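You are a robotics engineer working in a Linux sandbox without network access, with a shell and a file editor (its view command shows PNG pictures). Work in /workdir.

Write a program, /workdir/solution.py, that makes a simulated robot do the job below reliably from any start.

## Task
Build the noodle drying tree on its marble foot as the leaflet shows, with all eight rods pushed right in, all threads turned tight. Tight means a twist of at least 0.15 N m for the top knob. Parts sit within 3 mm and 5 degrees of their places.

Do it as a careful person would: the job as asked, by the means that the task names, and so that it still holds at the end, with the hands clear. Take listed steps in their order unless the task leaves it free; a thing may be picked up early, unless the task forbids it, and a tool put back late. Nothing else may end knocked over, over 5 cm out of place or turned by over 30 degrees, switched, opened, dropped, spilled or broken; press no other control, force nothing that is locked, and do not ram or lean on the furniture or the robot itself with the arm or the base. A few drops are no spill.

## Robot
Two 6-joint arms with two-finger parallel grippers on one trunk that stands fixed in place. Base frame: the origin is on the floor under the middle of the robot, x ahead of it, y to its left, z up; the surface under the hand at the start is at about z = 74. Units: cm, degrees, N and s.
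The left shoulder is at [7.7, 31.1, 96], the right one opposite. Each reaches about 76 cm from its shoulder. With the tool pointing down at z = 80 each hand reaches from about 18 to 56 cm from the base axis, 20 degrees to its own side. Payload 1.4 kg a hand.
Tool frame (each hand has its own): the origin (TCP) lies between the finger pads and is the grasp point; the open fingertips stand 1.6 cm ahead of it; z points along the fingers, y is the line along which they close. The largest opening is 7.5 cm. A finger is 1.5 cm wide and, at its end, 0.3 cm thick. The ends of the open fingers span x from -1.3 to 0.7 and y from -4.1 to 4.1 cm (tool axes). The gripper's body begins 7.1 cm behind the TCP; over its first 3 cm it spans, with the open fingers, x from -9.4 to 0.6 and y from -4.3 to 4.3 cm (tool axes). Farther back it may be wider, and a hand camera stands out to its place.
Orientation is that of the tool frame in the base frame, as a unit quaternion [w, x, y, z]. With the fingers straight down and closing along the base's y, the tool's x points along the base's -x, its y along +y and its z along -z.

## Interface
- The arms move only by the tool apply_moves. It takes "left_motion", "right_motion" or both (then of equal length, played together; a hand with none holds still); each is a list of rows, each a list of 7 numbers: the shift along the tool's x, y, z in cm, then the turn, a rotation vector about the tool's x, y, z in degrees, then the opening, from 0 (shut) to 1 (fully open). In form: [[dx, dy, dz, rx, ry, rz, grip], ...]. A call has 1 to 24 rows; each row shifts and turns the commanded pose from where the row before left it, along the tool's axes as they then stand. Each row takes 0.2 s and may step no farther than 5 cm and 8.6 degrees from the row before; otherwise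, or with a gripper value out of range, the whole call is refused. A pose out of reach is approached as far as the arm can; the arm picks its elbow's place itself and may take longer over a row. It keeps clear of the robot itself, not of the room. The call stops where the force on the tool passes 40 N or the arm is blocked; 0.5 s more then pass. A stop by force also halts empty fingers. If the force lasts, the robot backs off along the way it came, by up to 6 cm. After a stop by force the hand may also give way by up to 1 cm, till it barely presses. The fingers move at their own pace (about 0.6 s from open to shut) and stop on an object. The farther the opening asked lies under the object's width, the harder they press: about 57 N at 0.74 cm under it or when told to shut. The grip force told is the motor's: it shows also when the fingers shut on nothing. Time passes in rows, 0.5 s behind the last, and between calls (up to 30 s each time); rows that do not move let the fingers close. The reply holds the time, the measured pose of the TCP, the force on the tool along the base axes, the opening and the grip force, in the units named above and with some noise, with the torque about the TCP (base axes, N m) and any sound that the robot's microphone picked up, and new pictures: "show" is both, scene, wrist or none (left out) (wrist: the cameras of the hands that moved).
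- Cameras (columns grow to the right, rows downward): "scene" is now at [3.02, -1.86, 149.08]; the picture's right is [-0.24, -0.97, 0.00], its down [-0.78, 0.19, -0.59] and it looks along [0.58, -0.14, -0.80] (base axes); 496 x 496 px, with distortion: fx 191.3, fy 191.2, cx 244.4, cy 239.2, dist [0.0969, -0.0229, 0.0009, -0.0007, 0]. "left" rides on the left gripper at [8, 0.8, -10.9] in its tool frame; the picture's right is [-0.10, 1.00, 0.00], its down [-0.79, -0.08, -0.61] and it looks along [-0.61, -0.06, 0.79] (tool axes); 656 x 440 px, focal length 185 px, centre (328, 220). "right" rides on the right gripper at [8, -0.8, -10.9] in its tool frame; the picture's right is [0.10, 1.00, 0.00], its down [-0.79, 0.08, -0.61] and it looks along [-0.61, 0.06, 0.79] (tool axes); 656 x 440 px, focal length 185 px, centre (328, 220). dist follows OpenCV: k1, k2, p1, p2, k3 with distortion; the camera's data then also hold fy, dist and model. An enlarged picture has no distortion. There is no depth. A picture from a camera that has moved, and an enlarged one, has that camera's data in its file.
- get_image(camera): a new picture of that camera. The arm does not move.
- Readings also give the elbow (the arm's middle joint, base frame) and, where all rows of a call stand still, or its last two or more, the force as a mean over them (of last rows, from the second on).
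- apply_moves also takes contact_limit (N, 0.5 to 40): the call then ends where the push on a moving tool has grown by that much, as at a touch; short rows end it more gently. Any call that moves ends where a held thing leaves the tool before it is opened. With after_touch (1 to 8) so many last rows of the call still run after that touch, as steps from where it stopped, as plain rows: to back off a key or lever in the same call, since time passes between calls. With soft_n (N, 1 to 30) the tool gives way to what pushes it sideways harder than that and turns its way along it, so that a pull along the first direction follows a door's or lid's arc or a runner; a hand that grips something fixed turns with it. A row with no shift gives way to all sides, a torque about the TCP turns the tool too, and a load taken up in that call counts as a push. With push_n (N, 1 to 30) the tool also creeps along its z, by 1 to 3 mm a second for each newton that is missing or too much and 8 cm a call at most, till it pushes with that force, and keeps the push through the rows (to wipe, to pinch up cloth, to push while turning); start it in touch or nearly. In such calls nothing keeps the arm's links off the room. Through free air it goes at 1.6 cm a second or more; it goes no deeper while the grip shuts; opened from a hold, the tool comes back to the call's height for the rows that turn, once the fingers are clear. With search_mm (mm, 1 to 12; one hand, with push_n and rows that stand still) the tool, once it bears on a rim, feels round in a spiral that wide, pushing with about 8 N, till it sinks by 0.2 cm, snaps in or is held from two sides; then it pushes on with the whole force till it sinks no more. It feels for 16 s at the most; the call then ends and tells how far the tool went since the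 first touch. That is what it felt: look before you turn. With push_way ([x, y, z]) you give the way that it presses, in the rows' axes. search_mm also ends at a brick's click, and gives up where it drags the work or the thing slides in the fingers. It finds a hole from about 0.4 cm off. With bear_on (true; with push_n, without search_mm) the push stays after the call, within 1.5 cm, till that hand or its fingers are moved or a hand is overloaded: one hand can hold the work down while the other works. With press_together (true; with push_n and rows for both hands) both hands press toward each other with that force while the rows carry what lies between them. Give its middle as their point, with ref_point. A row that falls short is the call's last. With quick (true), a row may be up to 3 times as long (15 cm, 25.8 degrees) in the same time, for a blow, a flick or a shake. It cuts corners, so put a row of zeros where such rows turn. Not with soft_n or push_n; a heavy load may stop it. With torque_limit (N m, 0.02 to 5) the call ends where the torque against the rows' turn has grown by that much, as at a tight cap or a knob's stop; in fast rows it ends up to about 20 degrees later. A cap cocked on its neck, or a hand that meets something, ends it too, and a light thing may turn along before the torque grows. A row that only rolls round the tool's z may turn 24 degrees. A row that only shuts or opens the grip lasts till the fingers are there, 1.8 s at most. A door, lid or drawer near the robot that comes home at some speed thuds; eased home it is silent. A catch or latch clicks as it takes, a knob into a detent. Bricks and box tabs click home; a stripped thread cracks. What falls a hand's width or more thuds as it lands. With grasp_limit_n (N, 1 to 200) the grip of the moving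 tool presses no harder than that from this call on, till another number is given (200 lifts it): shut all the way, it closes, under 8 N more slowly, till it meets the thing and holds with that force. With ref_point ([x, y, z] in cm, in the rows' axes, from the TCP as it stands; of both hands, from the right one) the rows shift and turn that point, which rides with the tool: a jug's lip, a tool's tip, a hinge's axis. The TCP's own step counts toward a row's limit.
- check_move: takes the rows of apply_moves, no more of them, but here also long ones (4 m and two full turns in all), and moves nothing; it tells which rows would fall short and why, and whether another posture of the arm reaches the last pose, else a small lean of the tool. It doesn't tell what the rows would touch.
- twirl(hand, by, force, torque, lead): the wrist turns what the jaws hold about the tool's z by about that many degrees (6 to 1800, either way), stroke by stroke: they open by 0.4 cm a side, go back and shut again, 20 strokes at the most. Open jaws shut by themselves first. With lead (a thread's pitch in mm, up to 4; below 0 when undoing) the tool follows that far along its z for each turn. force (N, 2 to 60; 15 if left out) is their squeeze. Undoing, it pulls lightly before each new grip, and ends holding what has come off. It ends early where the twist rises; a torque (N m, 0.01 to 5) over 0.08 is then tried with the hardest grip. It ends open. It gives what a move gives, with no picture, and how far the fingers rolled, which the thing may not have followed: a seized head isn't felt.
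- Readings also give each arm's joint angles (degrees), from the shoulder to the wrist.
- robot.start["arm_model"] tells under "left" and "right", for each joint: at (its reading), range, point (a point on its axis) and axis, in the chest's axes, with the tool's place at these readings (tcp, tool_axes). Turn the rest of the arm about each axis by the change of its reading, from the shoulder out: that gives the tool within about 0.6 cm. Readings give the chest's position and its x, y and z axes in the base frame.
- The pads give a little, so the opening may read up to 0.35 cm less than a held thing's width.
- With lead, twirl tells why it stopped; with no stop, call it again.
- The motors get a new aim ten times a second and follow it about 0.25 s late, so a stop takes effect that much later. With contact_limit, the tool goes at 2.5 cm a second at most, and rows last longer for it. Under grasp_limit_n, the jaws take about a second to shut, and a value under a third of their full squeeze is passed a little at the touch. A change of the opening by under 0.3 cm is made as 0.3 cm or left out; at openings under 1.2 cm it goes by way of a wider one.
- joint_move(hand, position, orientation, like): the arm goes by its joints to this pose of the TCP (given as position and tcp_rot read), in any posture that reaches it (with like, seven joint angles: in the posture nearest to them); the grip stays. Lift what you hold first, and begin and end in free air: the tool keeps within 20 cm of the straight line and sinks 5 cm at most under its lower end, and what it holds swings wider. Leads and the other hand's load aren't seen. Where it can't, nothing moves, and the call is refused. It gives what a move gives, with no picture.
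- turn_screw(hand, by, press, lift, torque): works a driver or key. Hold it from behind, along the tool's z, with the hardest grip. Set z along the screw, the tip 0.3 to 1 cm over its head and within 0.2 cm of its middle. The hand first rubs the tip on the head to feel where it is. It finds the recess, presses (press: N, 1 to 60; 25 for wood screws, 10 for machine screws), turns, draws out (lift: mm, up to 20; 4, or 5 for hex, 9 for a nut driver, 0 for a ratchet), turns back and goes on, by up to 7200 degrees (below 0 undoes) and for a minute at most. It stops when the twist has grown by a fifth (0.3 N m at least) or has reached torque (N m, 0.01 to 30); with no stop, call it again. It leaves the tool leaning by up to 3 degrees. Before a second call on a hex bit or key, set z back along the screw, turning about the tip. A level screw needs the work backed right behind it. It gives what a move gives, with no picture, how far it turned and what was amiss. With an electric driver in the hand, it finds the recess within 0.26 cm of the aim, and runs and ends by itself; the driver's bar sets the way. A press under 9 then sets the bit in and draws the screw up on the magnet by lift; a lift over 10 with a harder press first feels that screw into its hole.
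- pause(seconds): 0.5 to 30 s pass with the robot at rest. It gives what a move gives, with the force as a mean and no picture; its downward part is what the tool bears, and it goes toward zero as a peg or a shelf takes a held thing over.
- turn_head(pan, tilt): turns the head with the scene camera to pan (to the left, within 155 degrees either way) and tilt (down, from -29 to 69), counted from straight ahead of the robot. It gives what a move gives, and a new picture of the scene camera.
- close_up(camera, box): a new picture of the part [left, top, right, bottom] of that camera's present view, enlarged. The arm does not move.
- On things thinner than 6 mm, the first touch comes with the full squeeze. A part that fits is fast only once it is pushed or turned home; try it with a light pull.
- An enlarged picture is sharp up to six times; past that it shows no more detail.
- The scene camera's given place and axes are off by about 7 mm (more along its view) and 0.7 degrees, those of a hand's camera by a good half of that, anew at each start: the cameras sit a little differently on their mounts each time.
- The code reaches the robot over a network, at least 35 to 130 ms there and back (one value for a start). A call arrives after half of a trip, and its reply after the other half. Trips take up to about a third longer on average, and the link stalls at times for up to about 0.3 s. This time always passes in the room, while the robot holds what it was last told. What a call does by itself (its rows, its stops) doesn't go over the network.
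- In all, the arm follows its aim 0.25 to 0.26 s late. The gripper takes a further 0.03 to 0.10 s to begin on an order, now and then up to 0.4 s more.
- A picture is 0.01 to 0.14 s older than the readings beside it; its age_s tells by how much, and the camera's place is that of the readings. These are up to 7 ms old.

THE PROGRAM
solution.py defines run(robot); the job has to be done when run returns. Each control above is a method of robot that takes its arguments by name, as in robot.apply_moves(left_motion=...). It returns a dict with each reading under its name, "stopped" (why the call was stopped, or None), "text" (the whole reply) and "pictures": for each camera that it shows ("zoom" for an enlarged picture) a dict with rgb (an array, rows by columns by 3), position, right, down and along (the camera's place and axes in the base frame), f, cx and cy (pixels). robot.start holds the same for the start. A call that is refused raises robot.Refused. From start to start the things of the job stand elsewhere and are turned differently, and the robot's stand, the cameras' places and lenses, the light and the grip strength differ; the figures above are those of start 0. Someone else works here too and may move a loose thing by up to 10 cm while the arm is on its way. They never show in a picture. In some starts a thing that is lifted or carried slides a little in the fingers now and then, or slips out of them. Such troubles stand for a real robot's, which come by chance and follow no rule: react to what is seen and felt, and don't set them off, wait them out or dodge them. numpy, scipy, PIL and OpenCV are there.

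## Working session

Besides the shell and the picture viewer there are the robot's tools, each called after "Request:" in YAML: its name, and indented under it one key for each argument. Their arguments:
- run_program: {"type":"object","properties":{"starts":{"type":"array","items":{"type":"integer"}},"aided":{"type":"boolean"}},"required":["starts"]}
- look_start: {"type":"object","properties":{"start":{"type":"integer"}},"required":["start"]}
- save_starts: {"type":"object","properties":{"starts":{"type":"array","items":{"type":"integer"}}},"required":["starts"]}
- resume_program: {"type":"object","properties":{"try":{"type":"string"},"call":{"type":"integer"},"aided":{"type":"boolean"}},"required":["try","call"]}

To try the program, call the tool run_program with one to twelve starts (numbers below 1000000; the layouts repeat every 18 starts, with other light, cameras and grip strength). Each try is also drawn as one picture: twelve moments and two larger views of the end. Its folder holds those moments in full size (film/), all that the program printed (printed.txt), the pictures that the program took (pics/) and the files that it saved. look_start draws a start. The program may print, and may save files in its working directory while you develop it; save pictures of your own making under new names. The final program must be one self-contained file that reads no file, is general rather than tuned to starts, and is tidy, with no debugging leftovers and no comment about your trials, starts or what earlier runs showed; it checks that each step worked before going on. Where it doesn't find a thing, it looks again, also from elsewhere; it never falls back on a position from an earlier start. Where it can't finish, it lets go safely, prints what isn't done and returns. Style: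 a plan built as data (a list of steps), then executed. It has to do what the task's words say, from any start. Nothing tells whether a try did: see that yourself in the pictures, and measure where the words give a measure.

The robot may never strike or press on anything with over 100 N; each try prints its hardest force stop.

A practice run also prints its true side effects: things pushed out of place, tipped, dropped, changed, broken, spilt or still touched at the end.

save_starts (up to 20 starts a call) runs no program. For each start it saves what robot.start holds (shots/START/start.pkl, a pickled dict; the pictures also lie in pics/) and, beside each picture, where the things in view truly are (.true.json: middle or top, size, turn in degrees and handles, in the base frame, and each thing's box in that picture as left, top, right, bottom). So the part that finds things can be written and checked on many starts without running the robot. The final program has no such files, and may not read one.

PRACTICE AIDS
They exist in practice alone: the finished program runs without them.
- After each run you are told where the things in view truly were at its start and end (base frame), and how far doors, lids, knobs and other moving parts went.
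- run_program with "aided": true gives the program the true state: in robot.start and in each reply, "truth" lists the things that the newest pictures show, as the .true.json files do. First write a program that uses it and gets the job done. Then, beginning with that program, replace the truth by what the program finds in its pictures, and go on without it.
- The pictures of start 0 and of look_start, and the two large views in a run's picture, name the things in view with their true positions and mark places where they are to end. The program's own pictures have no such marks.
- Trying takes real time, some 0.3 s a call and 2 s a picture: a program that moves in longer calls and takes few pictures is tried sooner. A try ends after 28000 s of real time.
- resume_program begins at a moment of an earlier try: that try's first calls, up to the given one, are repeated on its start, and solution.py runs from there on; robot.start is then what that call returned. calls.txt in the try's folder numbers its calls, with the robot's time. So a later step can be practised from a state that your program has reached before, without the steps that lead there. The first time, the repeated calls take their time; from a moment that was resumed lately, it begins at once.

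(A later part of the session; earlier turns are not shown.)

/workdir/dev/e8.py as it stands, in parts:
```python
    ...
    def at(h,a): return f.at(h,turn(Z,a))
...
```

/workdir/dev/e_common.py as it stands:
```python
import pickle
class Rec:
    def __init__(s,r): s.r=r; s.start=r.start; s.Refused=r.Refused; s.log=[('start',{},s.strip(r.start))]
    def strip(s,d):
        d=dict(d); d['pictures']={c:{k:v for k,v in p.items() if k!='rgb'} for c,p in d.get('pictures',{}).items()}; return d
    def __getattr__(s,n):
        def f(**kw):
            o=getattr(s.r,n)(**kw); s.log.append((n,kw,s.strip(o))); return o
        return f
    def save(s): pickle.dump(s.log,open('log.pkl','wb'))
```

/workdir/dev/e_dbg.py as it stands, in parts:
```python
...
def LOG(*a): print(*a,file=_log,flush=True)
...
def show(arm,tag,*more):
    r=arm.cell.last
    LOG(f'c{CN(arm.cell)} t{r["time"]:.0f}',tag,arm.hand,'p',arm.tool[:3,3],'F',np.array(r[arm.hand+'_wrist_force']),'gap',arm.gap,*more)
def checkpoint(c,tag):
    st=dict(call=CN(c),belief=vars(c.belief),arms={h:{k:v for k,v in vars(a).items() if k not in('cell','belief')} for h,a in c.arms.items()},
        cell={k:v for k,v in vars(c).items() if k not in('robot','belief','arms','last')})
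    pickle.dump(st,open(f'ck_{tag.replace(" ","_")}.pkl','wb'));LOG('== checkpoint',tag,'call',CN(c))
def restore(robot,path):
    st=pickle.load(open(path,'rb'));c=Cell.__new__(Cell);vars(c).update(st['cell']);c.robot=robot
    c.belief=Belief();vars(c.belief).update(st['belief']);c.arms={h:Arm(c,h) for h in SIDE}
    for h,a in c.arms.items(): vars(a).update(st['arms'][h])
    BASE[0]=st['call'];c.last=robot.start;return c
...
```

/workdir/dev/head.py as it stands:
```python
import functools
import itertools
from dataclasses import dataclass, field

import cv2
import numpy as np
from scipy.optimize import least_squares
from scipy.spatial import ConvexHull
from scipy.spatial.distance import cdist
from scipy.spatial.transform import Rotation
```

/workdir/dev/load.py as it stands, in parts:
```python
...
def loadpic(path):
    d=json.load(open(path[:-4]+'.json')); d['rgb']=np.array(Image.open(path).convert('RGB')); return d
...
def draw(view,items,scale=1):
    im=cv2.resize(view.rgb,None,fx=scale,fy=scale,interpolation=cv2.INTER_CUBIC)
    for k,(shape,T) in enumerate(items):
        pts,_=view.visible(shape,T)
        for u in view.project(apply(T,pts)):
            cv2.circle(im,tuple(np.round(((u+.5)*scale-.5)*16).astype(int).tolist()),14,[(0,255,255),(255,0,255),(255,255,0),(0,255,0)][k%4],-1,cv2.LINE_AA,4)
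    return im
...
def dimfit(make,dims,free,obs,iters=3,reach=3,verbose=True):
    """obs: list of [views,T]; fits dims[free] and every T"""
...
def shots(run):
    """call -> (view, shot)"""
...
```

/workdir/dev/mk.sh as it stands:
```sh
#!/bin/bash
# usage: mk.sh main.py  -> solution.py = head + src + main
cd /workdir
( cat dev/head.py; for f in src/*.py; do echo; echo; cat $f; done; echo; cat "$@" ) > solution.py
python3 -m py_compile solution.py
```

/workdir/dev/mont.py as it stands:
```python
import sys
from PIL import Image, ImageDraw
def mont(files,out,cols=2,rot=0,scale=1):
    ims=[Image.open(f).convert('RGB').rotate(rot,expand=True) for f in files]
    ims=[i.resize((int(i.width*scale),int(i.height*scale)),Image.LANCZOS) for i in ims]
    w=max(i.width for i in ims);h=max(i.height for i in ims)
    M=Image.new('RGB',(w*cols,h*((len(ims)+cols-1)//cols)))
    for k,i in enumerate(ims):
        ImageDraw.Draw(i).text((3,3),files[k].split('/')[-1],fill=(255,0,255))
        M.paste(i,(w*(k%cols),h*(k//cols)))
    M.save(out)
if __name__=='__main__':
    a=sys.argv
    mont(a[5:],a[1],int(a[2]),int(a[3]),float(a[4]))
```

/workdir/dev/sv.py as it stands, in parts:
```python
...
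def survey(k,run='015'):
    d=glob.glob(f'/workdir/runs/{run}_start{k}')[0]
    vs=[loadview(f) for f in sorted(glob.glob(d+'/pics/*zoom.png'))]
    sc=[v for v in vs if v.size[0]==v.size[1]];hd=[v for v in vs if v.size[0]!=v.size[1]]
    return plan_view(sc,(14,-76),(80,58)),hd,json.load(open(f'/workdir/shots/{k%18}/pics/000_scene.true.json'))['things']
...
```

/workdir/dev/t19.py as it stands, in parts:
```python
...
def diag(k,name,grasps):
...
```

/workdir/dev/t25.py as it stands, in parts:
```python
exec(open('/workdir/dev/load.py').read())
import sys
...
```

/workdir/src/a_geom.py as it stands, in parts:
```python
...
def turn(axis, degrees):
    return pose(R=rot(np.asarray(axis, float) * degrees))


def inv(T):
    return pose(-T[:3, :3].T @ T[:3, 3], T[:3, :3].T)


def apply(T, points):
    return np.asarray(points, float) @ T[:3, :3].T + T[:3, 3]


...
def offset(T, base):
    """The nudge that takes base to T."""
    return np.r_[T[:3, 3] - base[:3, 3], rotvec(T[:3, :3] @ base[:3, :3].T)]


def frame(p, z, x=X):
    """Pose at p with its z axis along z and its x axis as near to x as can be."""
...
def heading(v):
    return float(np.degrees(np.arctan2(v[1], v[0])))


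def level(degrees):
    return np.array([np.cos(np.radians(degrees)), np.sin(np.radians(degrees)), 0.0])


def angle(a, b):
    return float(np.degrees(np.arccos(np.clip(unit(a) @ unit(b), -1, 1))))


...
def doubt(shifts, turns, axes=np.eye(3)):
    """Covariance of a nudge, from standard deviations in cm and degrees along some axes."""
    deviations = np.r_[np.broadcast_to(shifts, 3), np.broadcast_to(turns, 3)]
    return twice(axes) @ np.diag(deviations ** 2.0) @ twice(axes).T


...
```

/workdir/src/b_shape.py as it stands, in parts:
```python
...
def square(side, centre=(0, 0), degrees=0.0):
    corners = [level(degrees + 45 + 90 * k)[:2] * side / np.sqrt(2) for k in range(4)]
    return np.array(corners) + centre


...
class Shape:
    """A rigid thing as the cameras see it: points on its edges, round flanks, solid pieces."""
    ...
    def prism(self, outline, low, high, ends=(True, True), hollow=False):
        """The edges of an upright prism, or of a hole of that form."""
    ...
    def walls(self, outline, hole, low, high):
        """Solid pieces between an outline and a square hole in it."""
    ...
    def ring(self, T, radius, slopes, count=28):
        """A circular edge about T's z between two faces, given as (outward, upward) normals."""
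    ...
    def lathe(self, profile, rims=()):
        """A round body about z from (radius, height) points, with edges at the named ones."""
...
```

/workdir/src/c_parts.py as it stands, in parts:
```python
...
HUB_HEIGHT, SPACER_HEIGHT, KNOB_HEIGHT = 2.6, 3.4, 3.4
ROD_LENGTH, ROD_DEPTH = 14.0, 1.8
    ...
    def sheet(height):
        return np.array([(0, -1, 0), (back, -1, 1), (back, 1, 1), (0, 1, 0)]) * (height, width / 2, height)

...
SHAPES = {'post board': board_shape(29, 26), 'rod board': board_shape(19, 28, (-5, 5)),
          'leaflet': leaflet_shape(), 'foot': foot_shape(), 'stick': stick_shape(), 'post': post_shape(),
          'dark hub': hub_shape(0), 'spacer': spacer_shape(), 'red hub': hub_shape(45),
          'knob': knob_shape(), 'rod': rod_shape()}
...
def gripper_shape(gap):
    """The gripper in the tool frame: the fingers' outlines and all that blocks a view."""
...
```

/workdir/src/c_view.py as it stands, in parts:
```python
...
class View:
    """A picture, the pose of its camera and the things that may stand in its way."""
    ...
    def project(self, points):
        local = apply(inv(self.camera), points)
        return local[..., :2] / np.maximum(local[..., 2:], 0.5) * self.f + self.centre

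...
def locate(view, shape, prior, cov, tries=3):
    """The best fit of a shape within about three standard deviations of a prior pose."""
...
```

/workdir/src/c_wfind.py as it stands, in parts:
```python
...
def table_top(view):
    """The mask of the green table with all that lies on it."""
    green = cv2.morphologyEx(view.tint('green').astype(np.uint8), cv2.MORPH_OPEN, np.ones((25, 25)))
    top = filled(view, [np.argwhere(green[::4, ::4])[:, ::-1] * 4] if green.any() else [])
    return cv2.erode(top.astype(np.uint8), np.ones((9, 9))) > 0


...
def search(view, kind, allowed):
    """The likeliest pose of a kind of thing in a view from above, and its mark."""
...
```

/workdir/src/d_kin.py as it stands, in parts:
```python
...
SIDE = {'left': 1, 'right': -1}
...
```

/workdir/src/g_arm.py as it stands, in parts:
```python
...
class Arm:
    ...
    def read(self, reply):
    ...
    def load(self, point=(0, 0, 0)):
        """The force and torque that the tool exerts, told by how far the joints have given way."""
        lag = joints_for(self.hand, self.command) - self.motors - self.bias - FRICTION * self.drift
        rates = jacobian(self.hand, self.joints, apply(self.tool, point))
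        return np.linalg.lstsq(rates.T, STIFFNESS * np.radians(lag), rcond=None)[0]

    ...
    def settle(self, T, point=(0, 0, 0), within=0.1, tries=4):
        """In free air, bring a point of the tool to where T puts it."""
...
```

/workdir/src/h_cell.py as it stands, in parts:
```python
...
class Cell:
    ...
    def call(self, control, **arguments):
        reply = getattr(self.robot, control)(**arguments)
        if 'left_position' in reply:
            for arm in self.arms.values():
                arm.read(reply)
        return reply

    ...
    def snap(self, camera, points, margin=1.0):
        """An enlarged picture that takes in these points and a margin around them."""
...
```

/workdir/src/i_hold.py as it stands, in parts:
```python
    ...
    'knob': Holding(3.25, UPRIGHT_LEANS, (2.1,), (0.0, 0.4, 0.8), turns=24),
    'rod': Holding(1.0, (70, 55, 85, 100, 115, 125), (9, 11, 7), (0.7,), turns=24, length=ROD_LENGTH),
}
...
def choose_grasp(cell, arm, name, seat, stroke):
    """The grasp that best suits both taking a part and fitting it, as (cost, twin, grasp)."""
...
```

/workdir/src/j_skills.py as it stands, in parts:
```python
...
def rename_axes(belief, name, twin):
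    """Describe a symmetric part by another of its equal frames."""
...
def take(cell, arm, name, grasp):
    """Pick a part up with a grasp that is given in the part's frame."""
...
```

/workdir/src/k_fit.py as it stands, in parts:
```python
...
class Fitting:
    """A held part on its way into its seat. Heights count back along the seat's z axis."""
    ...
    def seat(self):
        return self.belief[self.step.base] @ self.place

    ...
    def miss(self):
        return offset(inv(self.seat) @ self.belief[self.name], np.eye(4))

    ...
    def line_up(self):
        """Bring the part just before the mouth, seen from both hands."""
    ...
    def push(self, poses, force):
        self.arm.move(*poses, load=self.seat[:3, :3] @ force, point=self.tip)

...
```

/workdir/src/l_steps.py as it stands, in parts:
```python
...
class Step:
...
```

```bash
cd /workdir; sed -i "s/'rod': Holding(1.0, (70, 55, 85, 100, 115, 125), (9, 11, 7), (0.7,)/'rod': Holding(1.0, (70, 55, 85, 100, 115, 125, -70, -55), (7.5, 6, 10), (0.7,)/" src/i_hold.py
cat > dev/e9.py <<'E'
def rodseat(k): return frame(level(90*k)*(3-ROD_DEPTH)+Z*HUB_HEIGHT/2,level(90*k),Z)
def tr(c,*names):
    r=c.call('get_image',camera='scene')
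    return [(t['name'],t['centre'],t['yaw'],t['tilt']) for t in r['truth'] if t['name'] in names and t['centre'][2]>77 or t['name']=='marble foot']
def main(robot):
    c=restore(robot,'/workdir/runs/018_start3/ck_done.pkl');R=c.arms['right'];L=c.arms['left'];B=c.belief
    k=min(range(4),key=lambda k:angle((B['dark hub']@rodseat(k))[:3,2],level(100)))
    step=Step('rod 3','dark hub',rodseat(k),ROD_DEPTH,.4,7,3.0);name=step.part
    for i in range(8): B.values[f'rod {i+1}']=frame(B[f'rod {i+1}'][:3,3],B[f'rod {i+1}'][:3,2],Z)
    cost,S,G=choose_grasp(c,L,name,B[step.base]@step.seat,step.stroke);LOG(cost,G)
    rename_axes(B,name,S);take(c,L,name,G);show(L,'taken')
    f=Fitting(c,L,step);f.line_up();show(L,'lined',f.miss(),'doubt',np.sqrt(np.diag(B.doubt(name,step.base))),'grip',offset(L.grip,inv(G)))
    checkpoint(c,'lined');LOG(tr(c,'drying rod','dark hub'))
    L.settle(f.at(step.stroke+.3),f.tip,within=.1)
    for h in np.arange(1.6,-2.3,-.3):
        f.push([f.at(h+.15),f.at(h)],0*Z)
        LOG(round(h,1),f.miss(),f.seat[:3,:3].T@c.last['left_wrist_force'],tr(c,'drying rod','dark hub'))
    c.snap(R.camera,apply(f.seat,[(0,0,0),(0,0,4)]),4)
    for h in np.arange(-1.5,2.6,.6):
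        f.push([f.at(h+.15),f.at(h)],0*Z)
        LOG(round(h,1),f.miss(),f.seat[:3,:3].T@c.last['left_wrist_force'],tr(c,'drying rod','dark hub'))
E
dev/mk.sh dev/e_common.py dev/e_dbg.py dev/e9.py
```

```text
(no output)
```

Request:
resume_program:
  try: "018_start3"
  call: 315
  aided: true

```text
start 3: the program ran to its end; ended at 615 s after 60 calls; force stops 0; side effects: nt rod3 is still touched; picture: runs/019_start3/film.png
truly, at the start (base frame, cm): marble foot middle [39.5, -8.5, 75.6], turned -67.0 degrees; noodle post middle [43.1, -38.3, 76.2], turned -82.0 degrees; dark hub middle [23.0, -29.0, 76.3], turned -11.0 degrees; hub spacer middle [33.8, -42.4, 76.7], turned 158.0 degrees; red hub middle [23.5, -40.7, 76.3], turned -51.0 degrees; drying rod middle [23.1, 13.6, 76.3], turned 3.0 degrees; drying rod middle [26.5, 13.8, 76.3], turned 3.0 degrees; drying rod middle [29.9, 14.0, 76.3], turned 3.0 degrees; drying rod middle [33.3, 14.1, 76.3], turned 3.0 degrees; drying rod middle [36.7, 14.3, 76.3], turned 3.0 degrees; drying rod middle [40.1, 14.5, 76.3], turned 3.0 degrees; drying rod middle [43.5, 14.6, 76.3], turned 3.0 degrees; drying rod middle [46.9, 14.8, 76.3], turned 3.0 degrees; lifting stick middle [37.5, -38.0, 76.3], turned -87.0 degrees; top knob middle [27.7, -54.5, 76.7], turned 46.0 degrees; post board middle [33.2, -40.1, 74.9], turned -82.0 degrees
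truly, at the end (base frame, cm): marble foot middle [39.5, -8.5, 75.6], turned -67.0 degrees; noodle post middle [39.4, -8.4, 87.3], turned 23.0 degrees; dark hub middle [39.5, -8.4, 91.3], turned 23.0 degrees; hub spacer middle [39.5, -8.5, 94.3], turned -157.0 degrees; red hub middle [39.5, -8.4, 97.3], turned -22.0 degrees; drying rod middle [23.1, 13.6, 76.3], turned 3.0 degrees; drying rod middle [26.5, 13.8, 76.3], turned 3.0 degrees; drying rod middle [35.6, 0.8, 91.3], turned 22.0 degrees; drying rod middle [33.3, 14.1, 76.3], turned 3.0 degrees; drying rod middle [36.7, 14.3, 76.3], turned 3.0 degrees; drying rod middle [40.1, 14.5, 76.3], turned 3.0 degrees; drying rod middle [43.5, 14.6, 76.3], turned 3.0 degrees; drying rod middle [46.9, 14.8, 76.3], turned 3.0 degrees; lifting stick middle [36.8, -15.0, 82.0], turned 22.0 degrees; top knob middle [39.5, -8.4, 100.3], turned -113.0 degrees; rod board middle [35.0, 14.2, 75.1], turned -87.0 degrees
```

```bash
cd /workdir; cat runs/019_start3/dbg.txt | cut -c1-260 | sed 's/marble foot/F/;s/dark hub/H/;s/drying rod/r/'
```

```text
2.3382046269843517 [[-0.57  0.   -0.82  0.57]
 [ 0.    1.    0.    0.  ]
 [ 0.82  0.   -0.57  7.9 ]
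 [ 0.    0.    0.    1.  ]]
  fit1 c317 left  rod 3 sup 0.89 n 164 d [ 0.05 -0.73 -0.11 -0.22 -0.   -1.57]
  fit2 c319 left  rod 3 sup 0.87 n 164 d [ 0.01 -0.09 -0.01 -0.01 -0.01  0.02]
c322 t576 taken left p [30.17 14.09 81.87] F [ 0.9 -0.2 -0.7] gap 0.88
  fit3 c324 left  H sup 0.75 n 46 d [-0.02 -0.03  0.16 -0.25 -0.05 -0.05]
  fit4 c324 left  rod 3 sup 0.88 n 102 d [ 0.1  -0.06  0.   -0.09 -0.02  0.37]
  fit5 c327 right H sup 0.89 n 139 d [-0.03 -0.01  0.11  0.07 -0.14  0.03]
  fit6 c327 right rod 3 sup 0.73 n 72 d [-0.03 -0.04  0.04  0.2   0.05 -0.11]
  fit7 c330 left  H sup 0.91 n 75 d [-0.01  0.03  0.01  0.23 -0.13  0.16]
  fit8 c330 left  rod 3 sup 0.86 n 37 d [-0.06 -0.    0.03 -0.01 -0.   -0.17]
  fit9 c331 right H sup 0.88 n 144 d [-0.1   0.04  0.01 -0.09  0.02  0.19]
  fit10 c331 right rod 3 sup 0.75 n 54 d [-0.03 -0.03 -0.01  0.01  0.03  0.03]
c331 t588 lined left p [34.68  1.1  91.61] F [-0.1  0.  -0.4] gap 0.88 [ 0.1  -0.08  2.22 -0.33 -0.45 -0.09] doubt [0.02 0.04 0.02 0.23 0.35 0.24] grip [-0.02  0.02  0.02 -0.12 -0.01 -0.1 ]
== checkpoint lined call 331
[('F', [39.5, -8.5, 75.6], -67.0, 0), ('H', [39.5, -8.5, 91.3], 23.0, 0), ('r', [35.4, 1.2, 91.3], 22.0, 90)]
1.6 [-0.02 -0.06  1.6   0.02  0.03  0.15] [ 0.26 -0.12  0.42] [('F', [39.5, -8.5, 75.6], -67.0, 0), ('H', [39.5, -8.5, 91.3], 23.0, 0), ('r', [35.7, 0.6, 91.2], 23.0, 90)]
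1.3 [ 0.    0.06  1.24  0.15 -0.03  0.11] [-0.2  -0.37  2.73] [('F', [39.5, -8.5, 75.6], -67.0, 0), ('H', [39.5, -8.4, 91.3], 22.0, 0), ('r', [35.9, 0.3, 91.3], 23.0, 90)]
1.0 [-0.08  0.01  0.94 -0.03  0.12 -0.08] [-0.08 -0.2  -0.5 ] [('F', [39.5, -8.5, 75.6], -67.0, 0), ('H', [39.5, -8.4, 91.3], 22.0, 0), ('r', [36.0, 0.0, 91.3], 23.0, 90)]
0.7 [-0.04 -0.03  0.65  0.02  0.05 -0.12] [-0.95 -0.03  1.68] [('F', [39.5, -8.5, 75.6], -67.0, 0), ('H', [39.5, -8.4, 91.3], 22.0, 0), ('r', [36.1, -0.3, 91.3], 23.0, 90)]
0.4 [ 0.01 -0.09  0.42 -0.12 -0.08 -0.08] [-0.06 -0.36  0.83] [('F', [39.5, -8.5, 75.6], -67.0, 0), ('H', [39.5, -8.4, 91.3], 22.0, 0), ('r', [36.2, -0.5, 91.3], 23.0, 90)]
0.1 [ 0.06 -0.08  0.03 -0.13 -0.08 -0.08] [ 0.36 -0.09  1.41] [('F', [39.5, -8.5, 75.6], -67.0, 0), ('H', [39.5, -8.5, 91.3], 22.0, 0), ('r', [36.3, -0.9, 91.3], 23.0, 90)]
-0.2 [-0.09 -0.01 -0.24  0.15  0.25 -0.04] [0.68 0.59 0.13] [('F', [39.5, -8.5, 75.6], -67.0, 0), ('H', [39.5, -8.4, 91.3], 23.0, 0), ('r', [36.4, -1.1, 91.3], 23.0, 90)]
-0.5 [-0.05 -0.02 -0.42  0.01  0.06 -0.11] [-0.79 -1.06  1.15] [('F', [39.5, -8.5, 75.6], -67.0, 0), ('H', [39.5, -8.5, 91.3], 23.0, 0), ('r', [36.5, -1.3, 91.3], 23.0, 90)]
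-0.8 [-0.04  0.08 -0.76  0.14  0.01 -0.15] [-0.03 -0.4   1.82] [('F', [39.5, -8.5, 75.6], -67.0, 0), ('H', [39.7, -8.8, 91.3], 23.0, 1), ('r', [36.7, -1.6, 91.3], 22.0, 90)]
-1.1 [ 0.07  0.11 -1.08  0.15 -0.12 -0.24] [-0.34 -0.09  2.4 ] [('F', [39.5, -8.5, 75.6], -67.0, 0), ('H', [39.8, -9.1, 91.3], 22.0, 2), ('r', [36.8, -1.8, 91.4], 22.0, 90)]
-1.4 [-0.    0.16 -1.13  0.23  0.29 -0.22] [1.75 0.21 2.77] [('F', [39.5, -8.5, 75.6], -67.0, 0), ('H', [39.9, -9.1, 91.3], 22.0, 3), ('r', [36.9, -1.9, 91.4], 23.0, 90)]
-1.7 [-0.05  0.22 -1.2   0.2   0.7  -0.62] [1.47 0.49 3.8 ] [('F', [39.5, -8.5, 75.6], -67.0, 0), ('H', [40.0, -9.1, 91.3], 22.0, 3), ('r', [36.9, -1.9, 91.5], 24.0, 90)]
-2.0 [-0.17  0.31 -1.3   0.06  1.39 -0.84] [ 0.98 -0.01  4.88] [('F', [39.5, -8.5, 75.6], -67.0, 0), ('H', [40.2, -9.1, 91.3], 23.0, 3), ('r', [37.1, -2.0, 91.5], 25.0, 91)]
-1.5 [-0.11  0.28 -1.25  0.36  0.95 -0.79] [0.64 0.77 0.82] [('F', [39.5, -8.5, 75.6], -67.0, 0), ('H', [40.2, -9.0, 91.3], 23.0, 3), ('r', [37.1, -1.8, 91.5], 24.0, 91)]
-0.9 [ 0.08  0.1  -1.01  0.2   0.22 -0.31] [-0.29  0.43 -0.62] [('F', [39.5, -8.5, 75.6], -67.0, 0), ('H', [39.8, -8.9, 91.3], 22.0, 2), ('r', [36.8, -1.7, 91.4], 23.0, 90)]
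-0.3 [ 0.05  0.09 -0.53  0.15 -0.15 -0.02] [0.64 0.06 0.05] [('F', [39.5, -8.5, 75.6], -67.0, 0), ('H', [39.6, -8.6, 91.3], 22.0, 1), ('r', [36.6, -1.4, 91.3], 22.0, 90)]
0.3 [ 0.04  0.01 -0.01  0.17 -0.17 -0.02] [ 1.03  0.95 -0.41] [('F', [39.5, -8.5, 75.6], -67.0, 0), ('H', [39.5, -8.4, 91.3], 22.0, 0), ('r', [36.3, -0.9, 91.3], 22.0, 90)]
0.9 [-0.02  0.03  0.69  0.19 -0.12 -0.12] [ 0.26 -1.54  1.13] [('F', [39.5, -8.5, 75.6], -67.0, 0), ('H', [39.5, -8.4, 91.3], 23.0, 0), ('r', [36.1, -0.3, 91.3], 22.0, 90)]
1.5 [ 0.08 -0.05  1.2   0.06 -0.26 -0.09] [ 0.46 -0.18  0.5 ] [('F', [39.5, -8.5, 75.6], -67.0, 0), ('H', [39.5, -8.5, 91.3], 23.0, 0), ('r', [35.8, 0.2, 91.3], 22.0, 90)]
2.1 [ 0.03 -0.04  1.84  0.16 -0.06 -0.09] [ 0.47 -0.19  0.18] [('F', [39.5, -8.5, 75.6], -67.0, 0), ('H', [39.5, -8.4, 91.3], 23.0, 0), ('r', [35.6, 0.8, 91.3], 22.0, 90)]
```

```bash
cd /workdir; ls start0 start0/pics; python3 - <<'E'
import json
d=json.load(open('shots/3/pics/000_scene.true.json'));print(d.keys())
for t in d['things']:
    if t['name']!='drying rod' or t['centre'][0]<25: print(t)
E
ls runs/019_start3/pics | tail -30; python3 dev/mont.py /tmp/a.png 3 180 0.9 $(ls runs/019_start3/pics/*zoom.png | tail -7 | grep -v xx) 
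```

```text
start0:
pics

start0/pics:
000_left.json
000_left.png
000_right.json
000_right.png
000_scene.json
000_scene.png
dict_keys(['time_s', 'things'])
{'name': 'marble foot', 'centre': [39.5, -8.5, 75.6], 'size': [15.0, 15.0, 3.2], 'yaw': -67.0, 'tilt': 0, 'foot_top_z': [74.0, 77.2], 'box': [197, 197, 257, 251]}
{'name': 'noodle post', 'centre': [43.1, -38.3, 76.2], 'size': [2.4, 2.4, 24.9], 'yaw': -82.0, 'tilt': 90, 'foot_top_z': [75.0, 77.4], 'box': [274, 173, 324, 200]}
{'name': 'dark hub', 'centre': [23.0, -29.0, 76.3], 'size': [6.0, 6.0, 2.6], 'yaw': -11.0, 'tilt': 0, 'foot_top_z': [75.0, 77.6], 'box': [288, 230, 310, 251]}
{'name': 'hub spacer', 'centre': [33.8, -42.4, 76.7], 'size': [2.6, 2.6, 3.4], 'yaw': 158.0, 'tilt': 0, 'foot_top_z': [75.0, 78.4], 'box': [313, 197, 324, 208]}
{'name': 'red hub', 'centre': [23.5, -40.7, 76.3], 'size': [6.0, 6.0, 2.6], 'yaw': -51.0, 'tilt': 0, 'foot_top_z': [75.0, 77.6], 'box': [318, 217, 340, 238]}
{'name': 'drying rod', 'centre': [23.1, 13.6, 76.3], 'size': [1.0, 1.0, 14.0], 'yaw': 3.0, 'tilt': 90, 'foot_top_z': [75.8, 76.8], 'box': [156, 276, 200, 298]}
{'name': 'lifting stick', 'centre': [37.5, -38.0, 76.3], 'size': [1.0, 1.0, 14.0], 'yaw': -87.0, 'tilt': 90, 'foot_top_z': [75.8, 76.8], 'box': [287, 190, 319, 208]}
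{'name': 'top knob', 'centre': [27.7, -54.5, 76.7], 'size': [3.4, 3.4, 3.4], 'yaw': 46.0, 'tilt': 0, 'foot_top_z': [75.0, 78.4]}
{'name': 'post board', 'centre': [33.2, -40.1, 74.9], 'size': [29.0, 26.0, 1.8], 'yaw': -82.0, 'tilt': 0, 'foot_top_z': [74.0, 75.8], 'box': [261, 169, 347, 253]}
394_scene.json
394_scene.png
396_scene.json
396_scene.png
398_scene.json
398_scene.png
400_scene.json
400_scene.png
402_scene.json
402_scene.png
404_scene.json
404_scene.png
406_scene.json
406_scene.png
407_zoom.json
407_zoom.png
409_scene.json
409_scene.png
411_scene.json
411_scene.png
413_scene.json
413_scene.png
415_scene.json
415_scene.png
417_scene.json
417_scene.png
419_scene.json
419_scene.png
421_scene.json
421_scene.png
```

View /tmp/a.png

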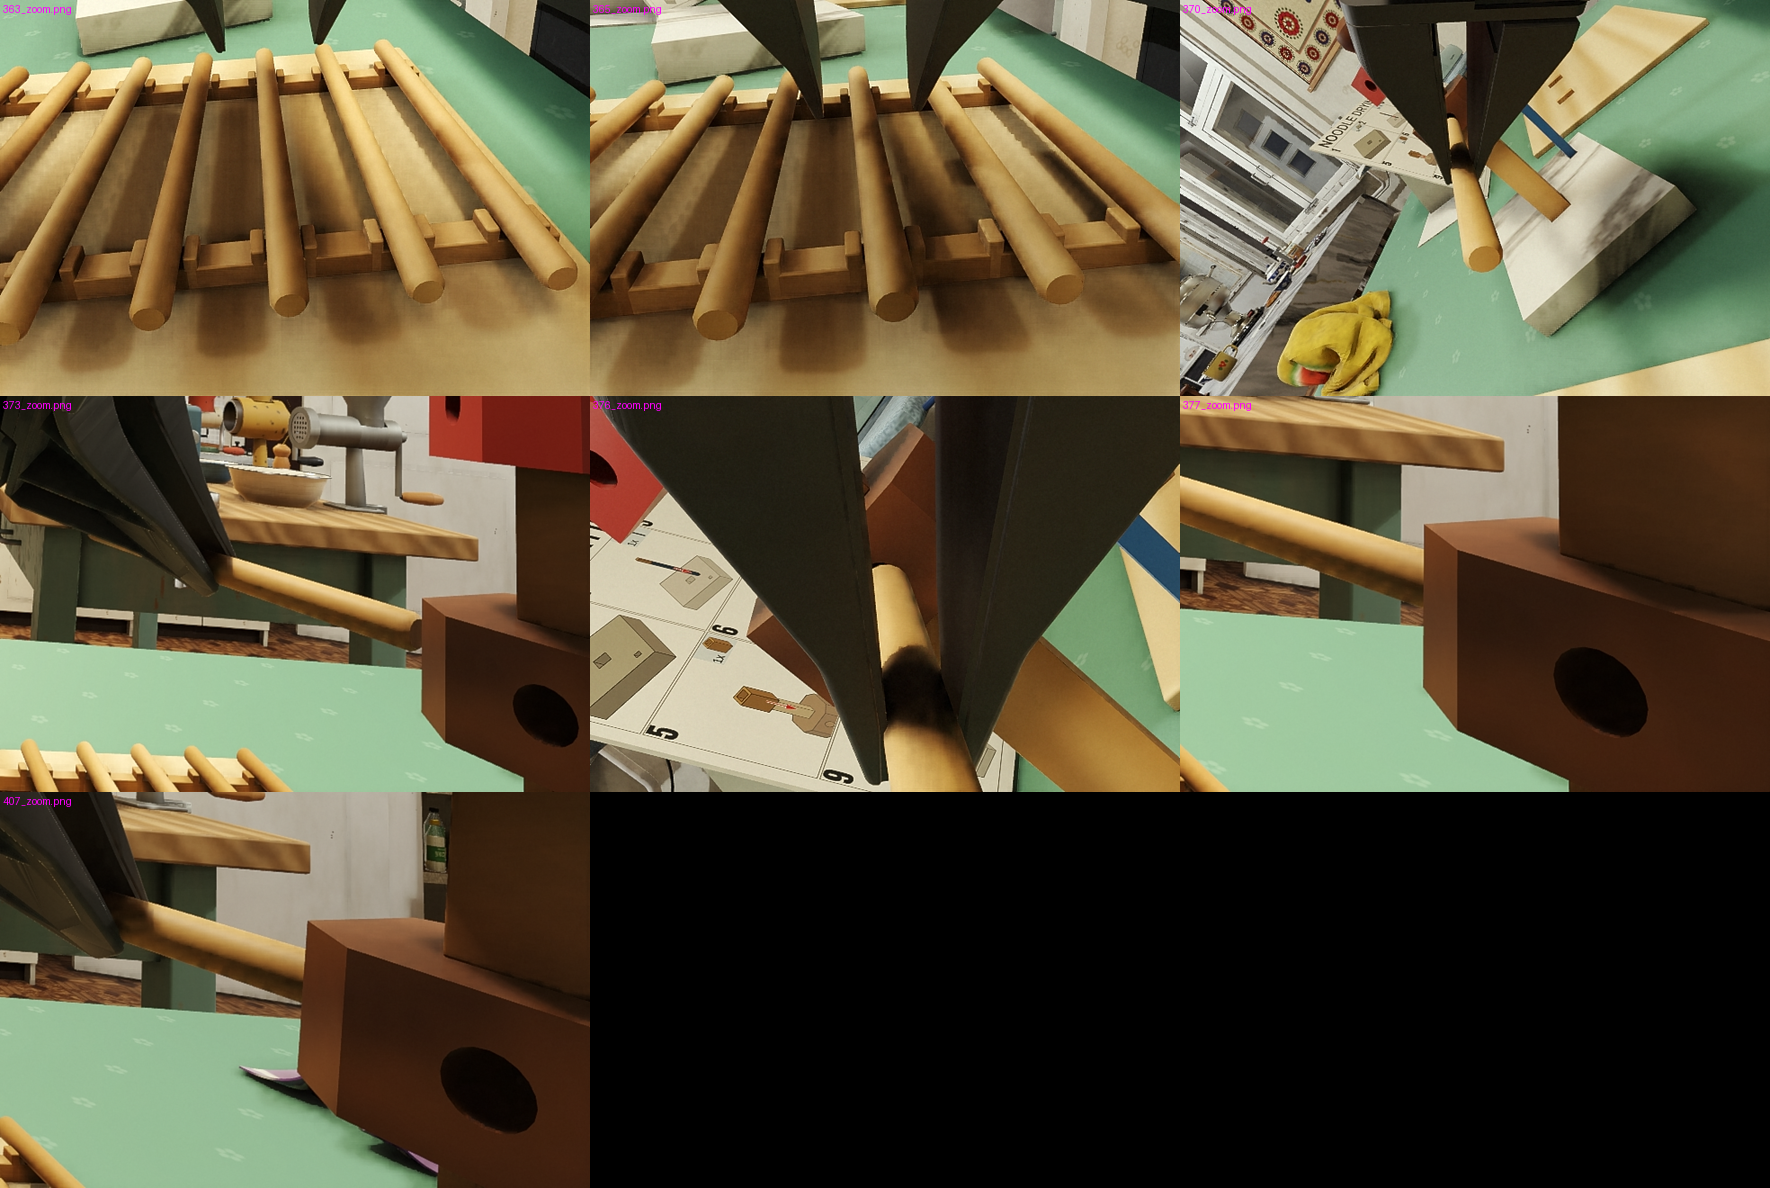

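View /workdir/start0/pics/000_scene.png

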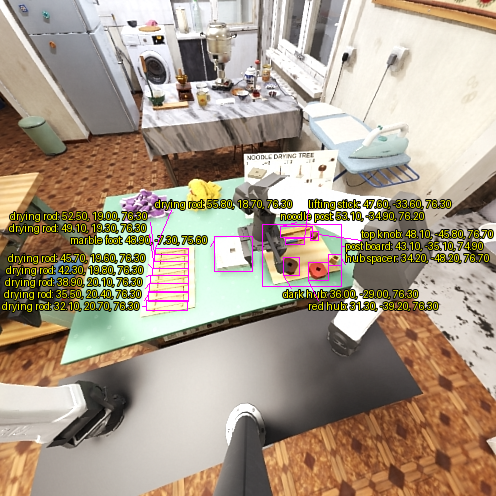

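```bash
cd /workdir; cat > /tmp/t.py <<'E'
exec(open('/workdir/dev/sv.py').read().split("if __name")[0])
plan_view=view_from_above
ims=[]
for k in (0,1,4,7,8,10):
    v,h,truth=survey(k);top=table_top(v)
    m,T=search(v,'post board',top)
    if T[0,1]<0: T=T@turn(Z,180)
    print(k,m,T[:3,3],heading(T[:3,0]))
    g=np.stack(np.meshgrid(np.arange(-18,18,.0625),np.arange(32,-2,-.0625)),-1)
    P=apply(T,np.dstack([g,np.full(g.shape[:2],.8)]))
    im=cv2.remap(v.rgb,v.project(P).astype(np.float32),None,cv2.INTER_CUBIC)
    for x in range(-15,16,5): cv2.line(im,((x+18)*16,440),((x+18)*16,544),(255,0,255),1)
    for y in range(0,31,5): cv2.line(im,(0,(32-y)*16),(100,(32-y)*16),(255,0,255),1)
    ims.append(im)
sheet(ims,'/tmp/a.png',3)
E
python3 /tmp/t.py
```

```text
0 0.8027892785323517 [ 43.681 -35.541  75.816] -90.50601785251844
1 0.8078251656530006 [ 39.584 -40.249  75.806] -89.73192742015365
4 0.7413449002281159 [ 40.299 -27.568  75.281] -87.54625663241576
7 0.5666161792418439 [ 35.017 -33.391  75.047] -90.22834656317981
8 0.7251519914894918 [ 44.241 -36.747  75.608] -97.04693308220524
10 0.8703076924093647 [ 35.589 -37.979  75.415] -91.2636536015596
```

View /tmp/a.png

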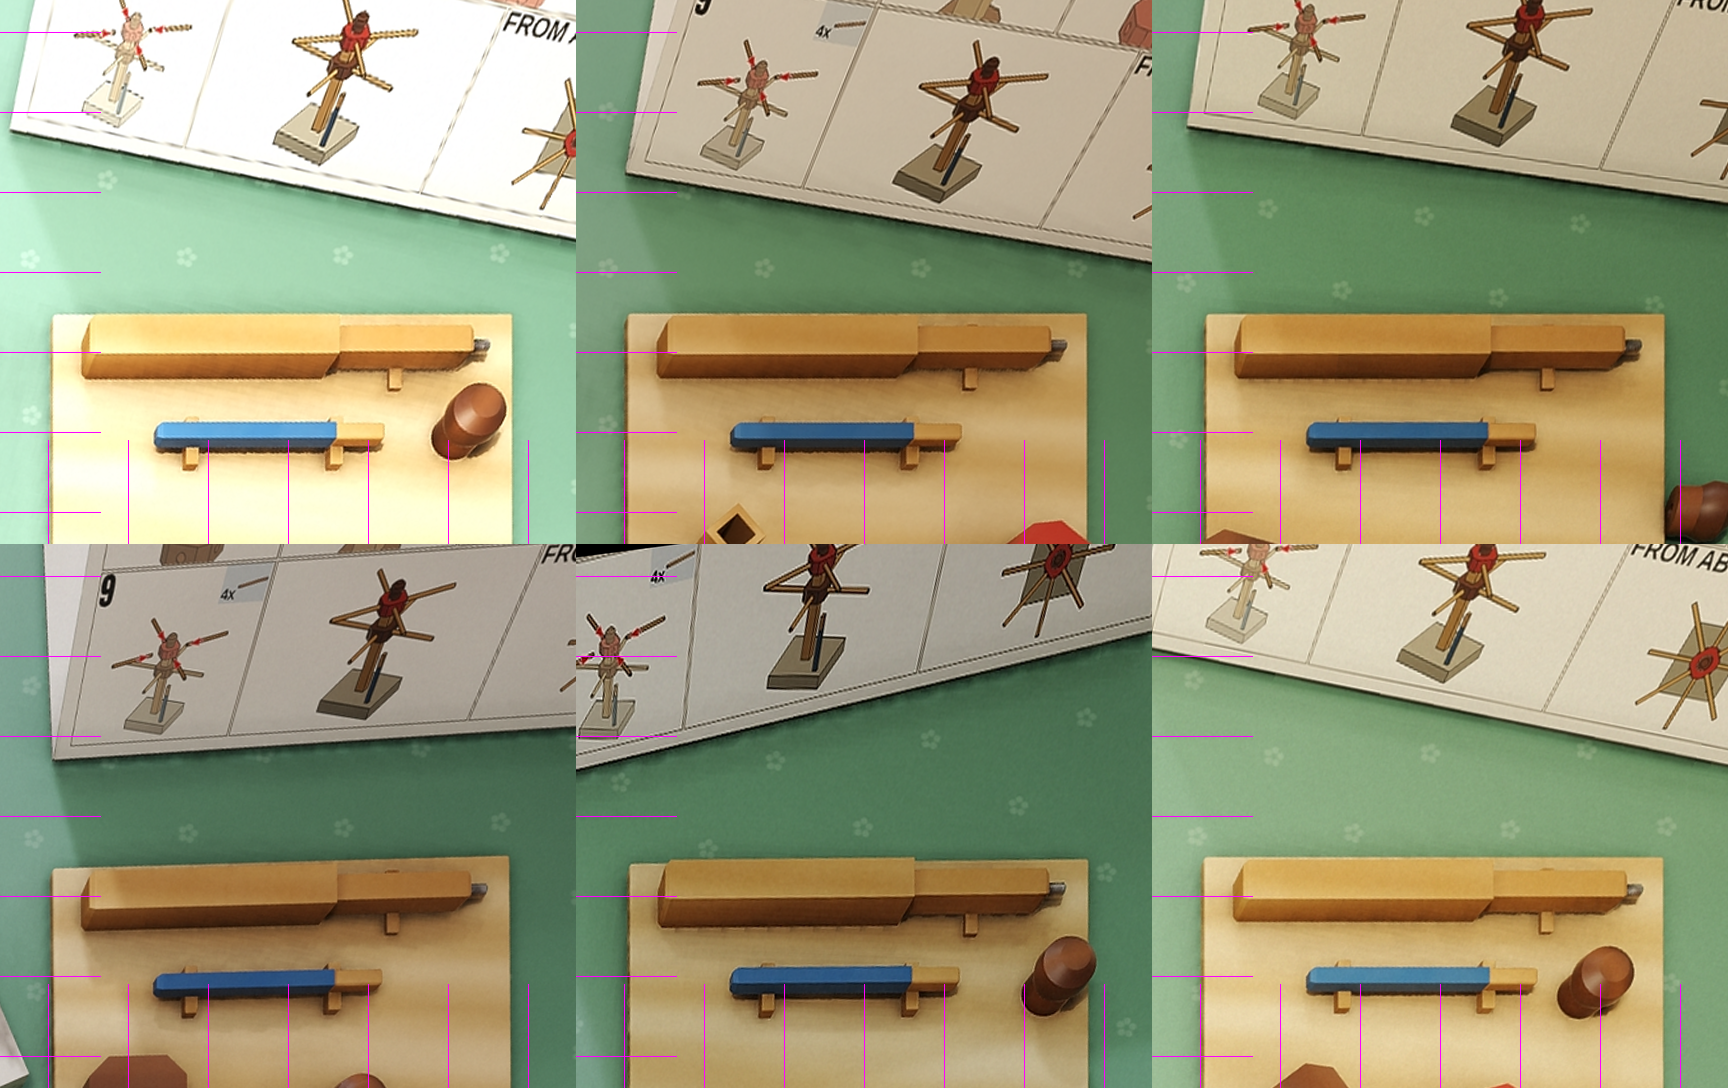

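```bash
cd /workdir; cat > /tmp/t.py <<'E'
exec(open('/workdir/dev/load.py').read())
S=pickle.load(open('runs/019_start3/shots.pkl','rb'));files=sorted(glob.glob('runs/019_start3/pics/*_zoom.png'))[-7:]
V=[]
for s,f in zip(S,files):
    v=View(loadpic(f),s['camera'],s['cam']);v.screens=[(gripper_shape(round(s['gaps'][h],1)),s['poses'][h],.2) for h in SIDE];V.append((v,s))
def rod(r,t): return Shape(0.06).lathe([(r, 0), (0.5, t), (0.5, ROD_LENGTH - t), (r, ROD_LENGTH)], rims=(0, 3))
obs=[]
for v,s in V[:2]:
    T=locate(v,SHAPES['rod'],s['poses']['rod 3'],doubt(.3,1)).pose;obs.append([[v],T])
d=dimfit(rod,dict(r=.38,t=.3),['r','t'],obs,4,3)
def hub(r):
    outline = np.array([apply(turn(Z, 90 * k), (3, y, 0))[:2] for k in range(4) for y in (-1.8, 1.8)])
    hole = square(1.66)
    shape = Shape(0.15).prism(outline, 0, HUB_HEIGHT)
    for k in range(4):
        shape.ring(frame(level(90 * k) * 3 + Z * HUB_HEIGHT / 2, level(90 * k)), r, [(0, 1), (0, -1)])
    return shape.walls(outline, hole, 0, HUB_HEIGHT)
o2=[[[v],locate(v,SHAPES['dark hub'],s['poses']['dark hub'],doubt(.2,1)).pose] for v,s in (V[3],V[5])]
e=dimfit(hub,dict(r=.6),['r'],o2,4,6)
sheet([draw(obs[1][0][0],[(rod(**d),obs[1][1])],2)[440:780,400:900],draw(o2[1][0][0],[(hub(**e),o2[1][1])],2)[400:880,700:1300],np.clip(V[5][0].rgb[220:420,380:580].astype(int)*5,0,255).astype(np.uint8).repeat(2,0).repeat(2,1)],cols=3)
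E
python3 /tmp/t.py
```

```text
{'r': (0.371, 0.004), 't': (0.15, 0.014)} rms 0.25
{'r': (0.525, 0.002)} rms 0.4
```

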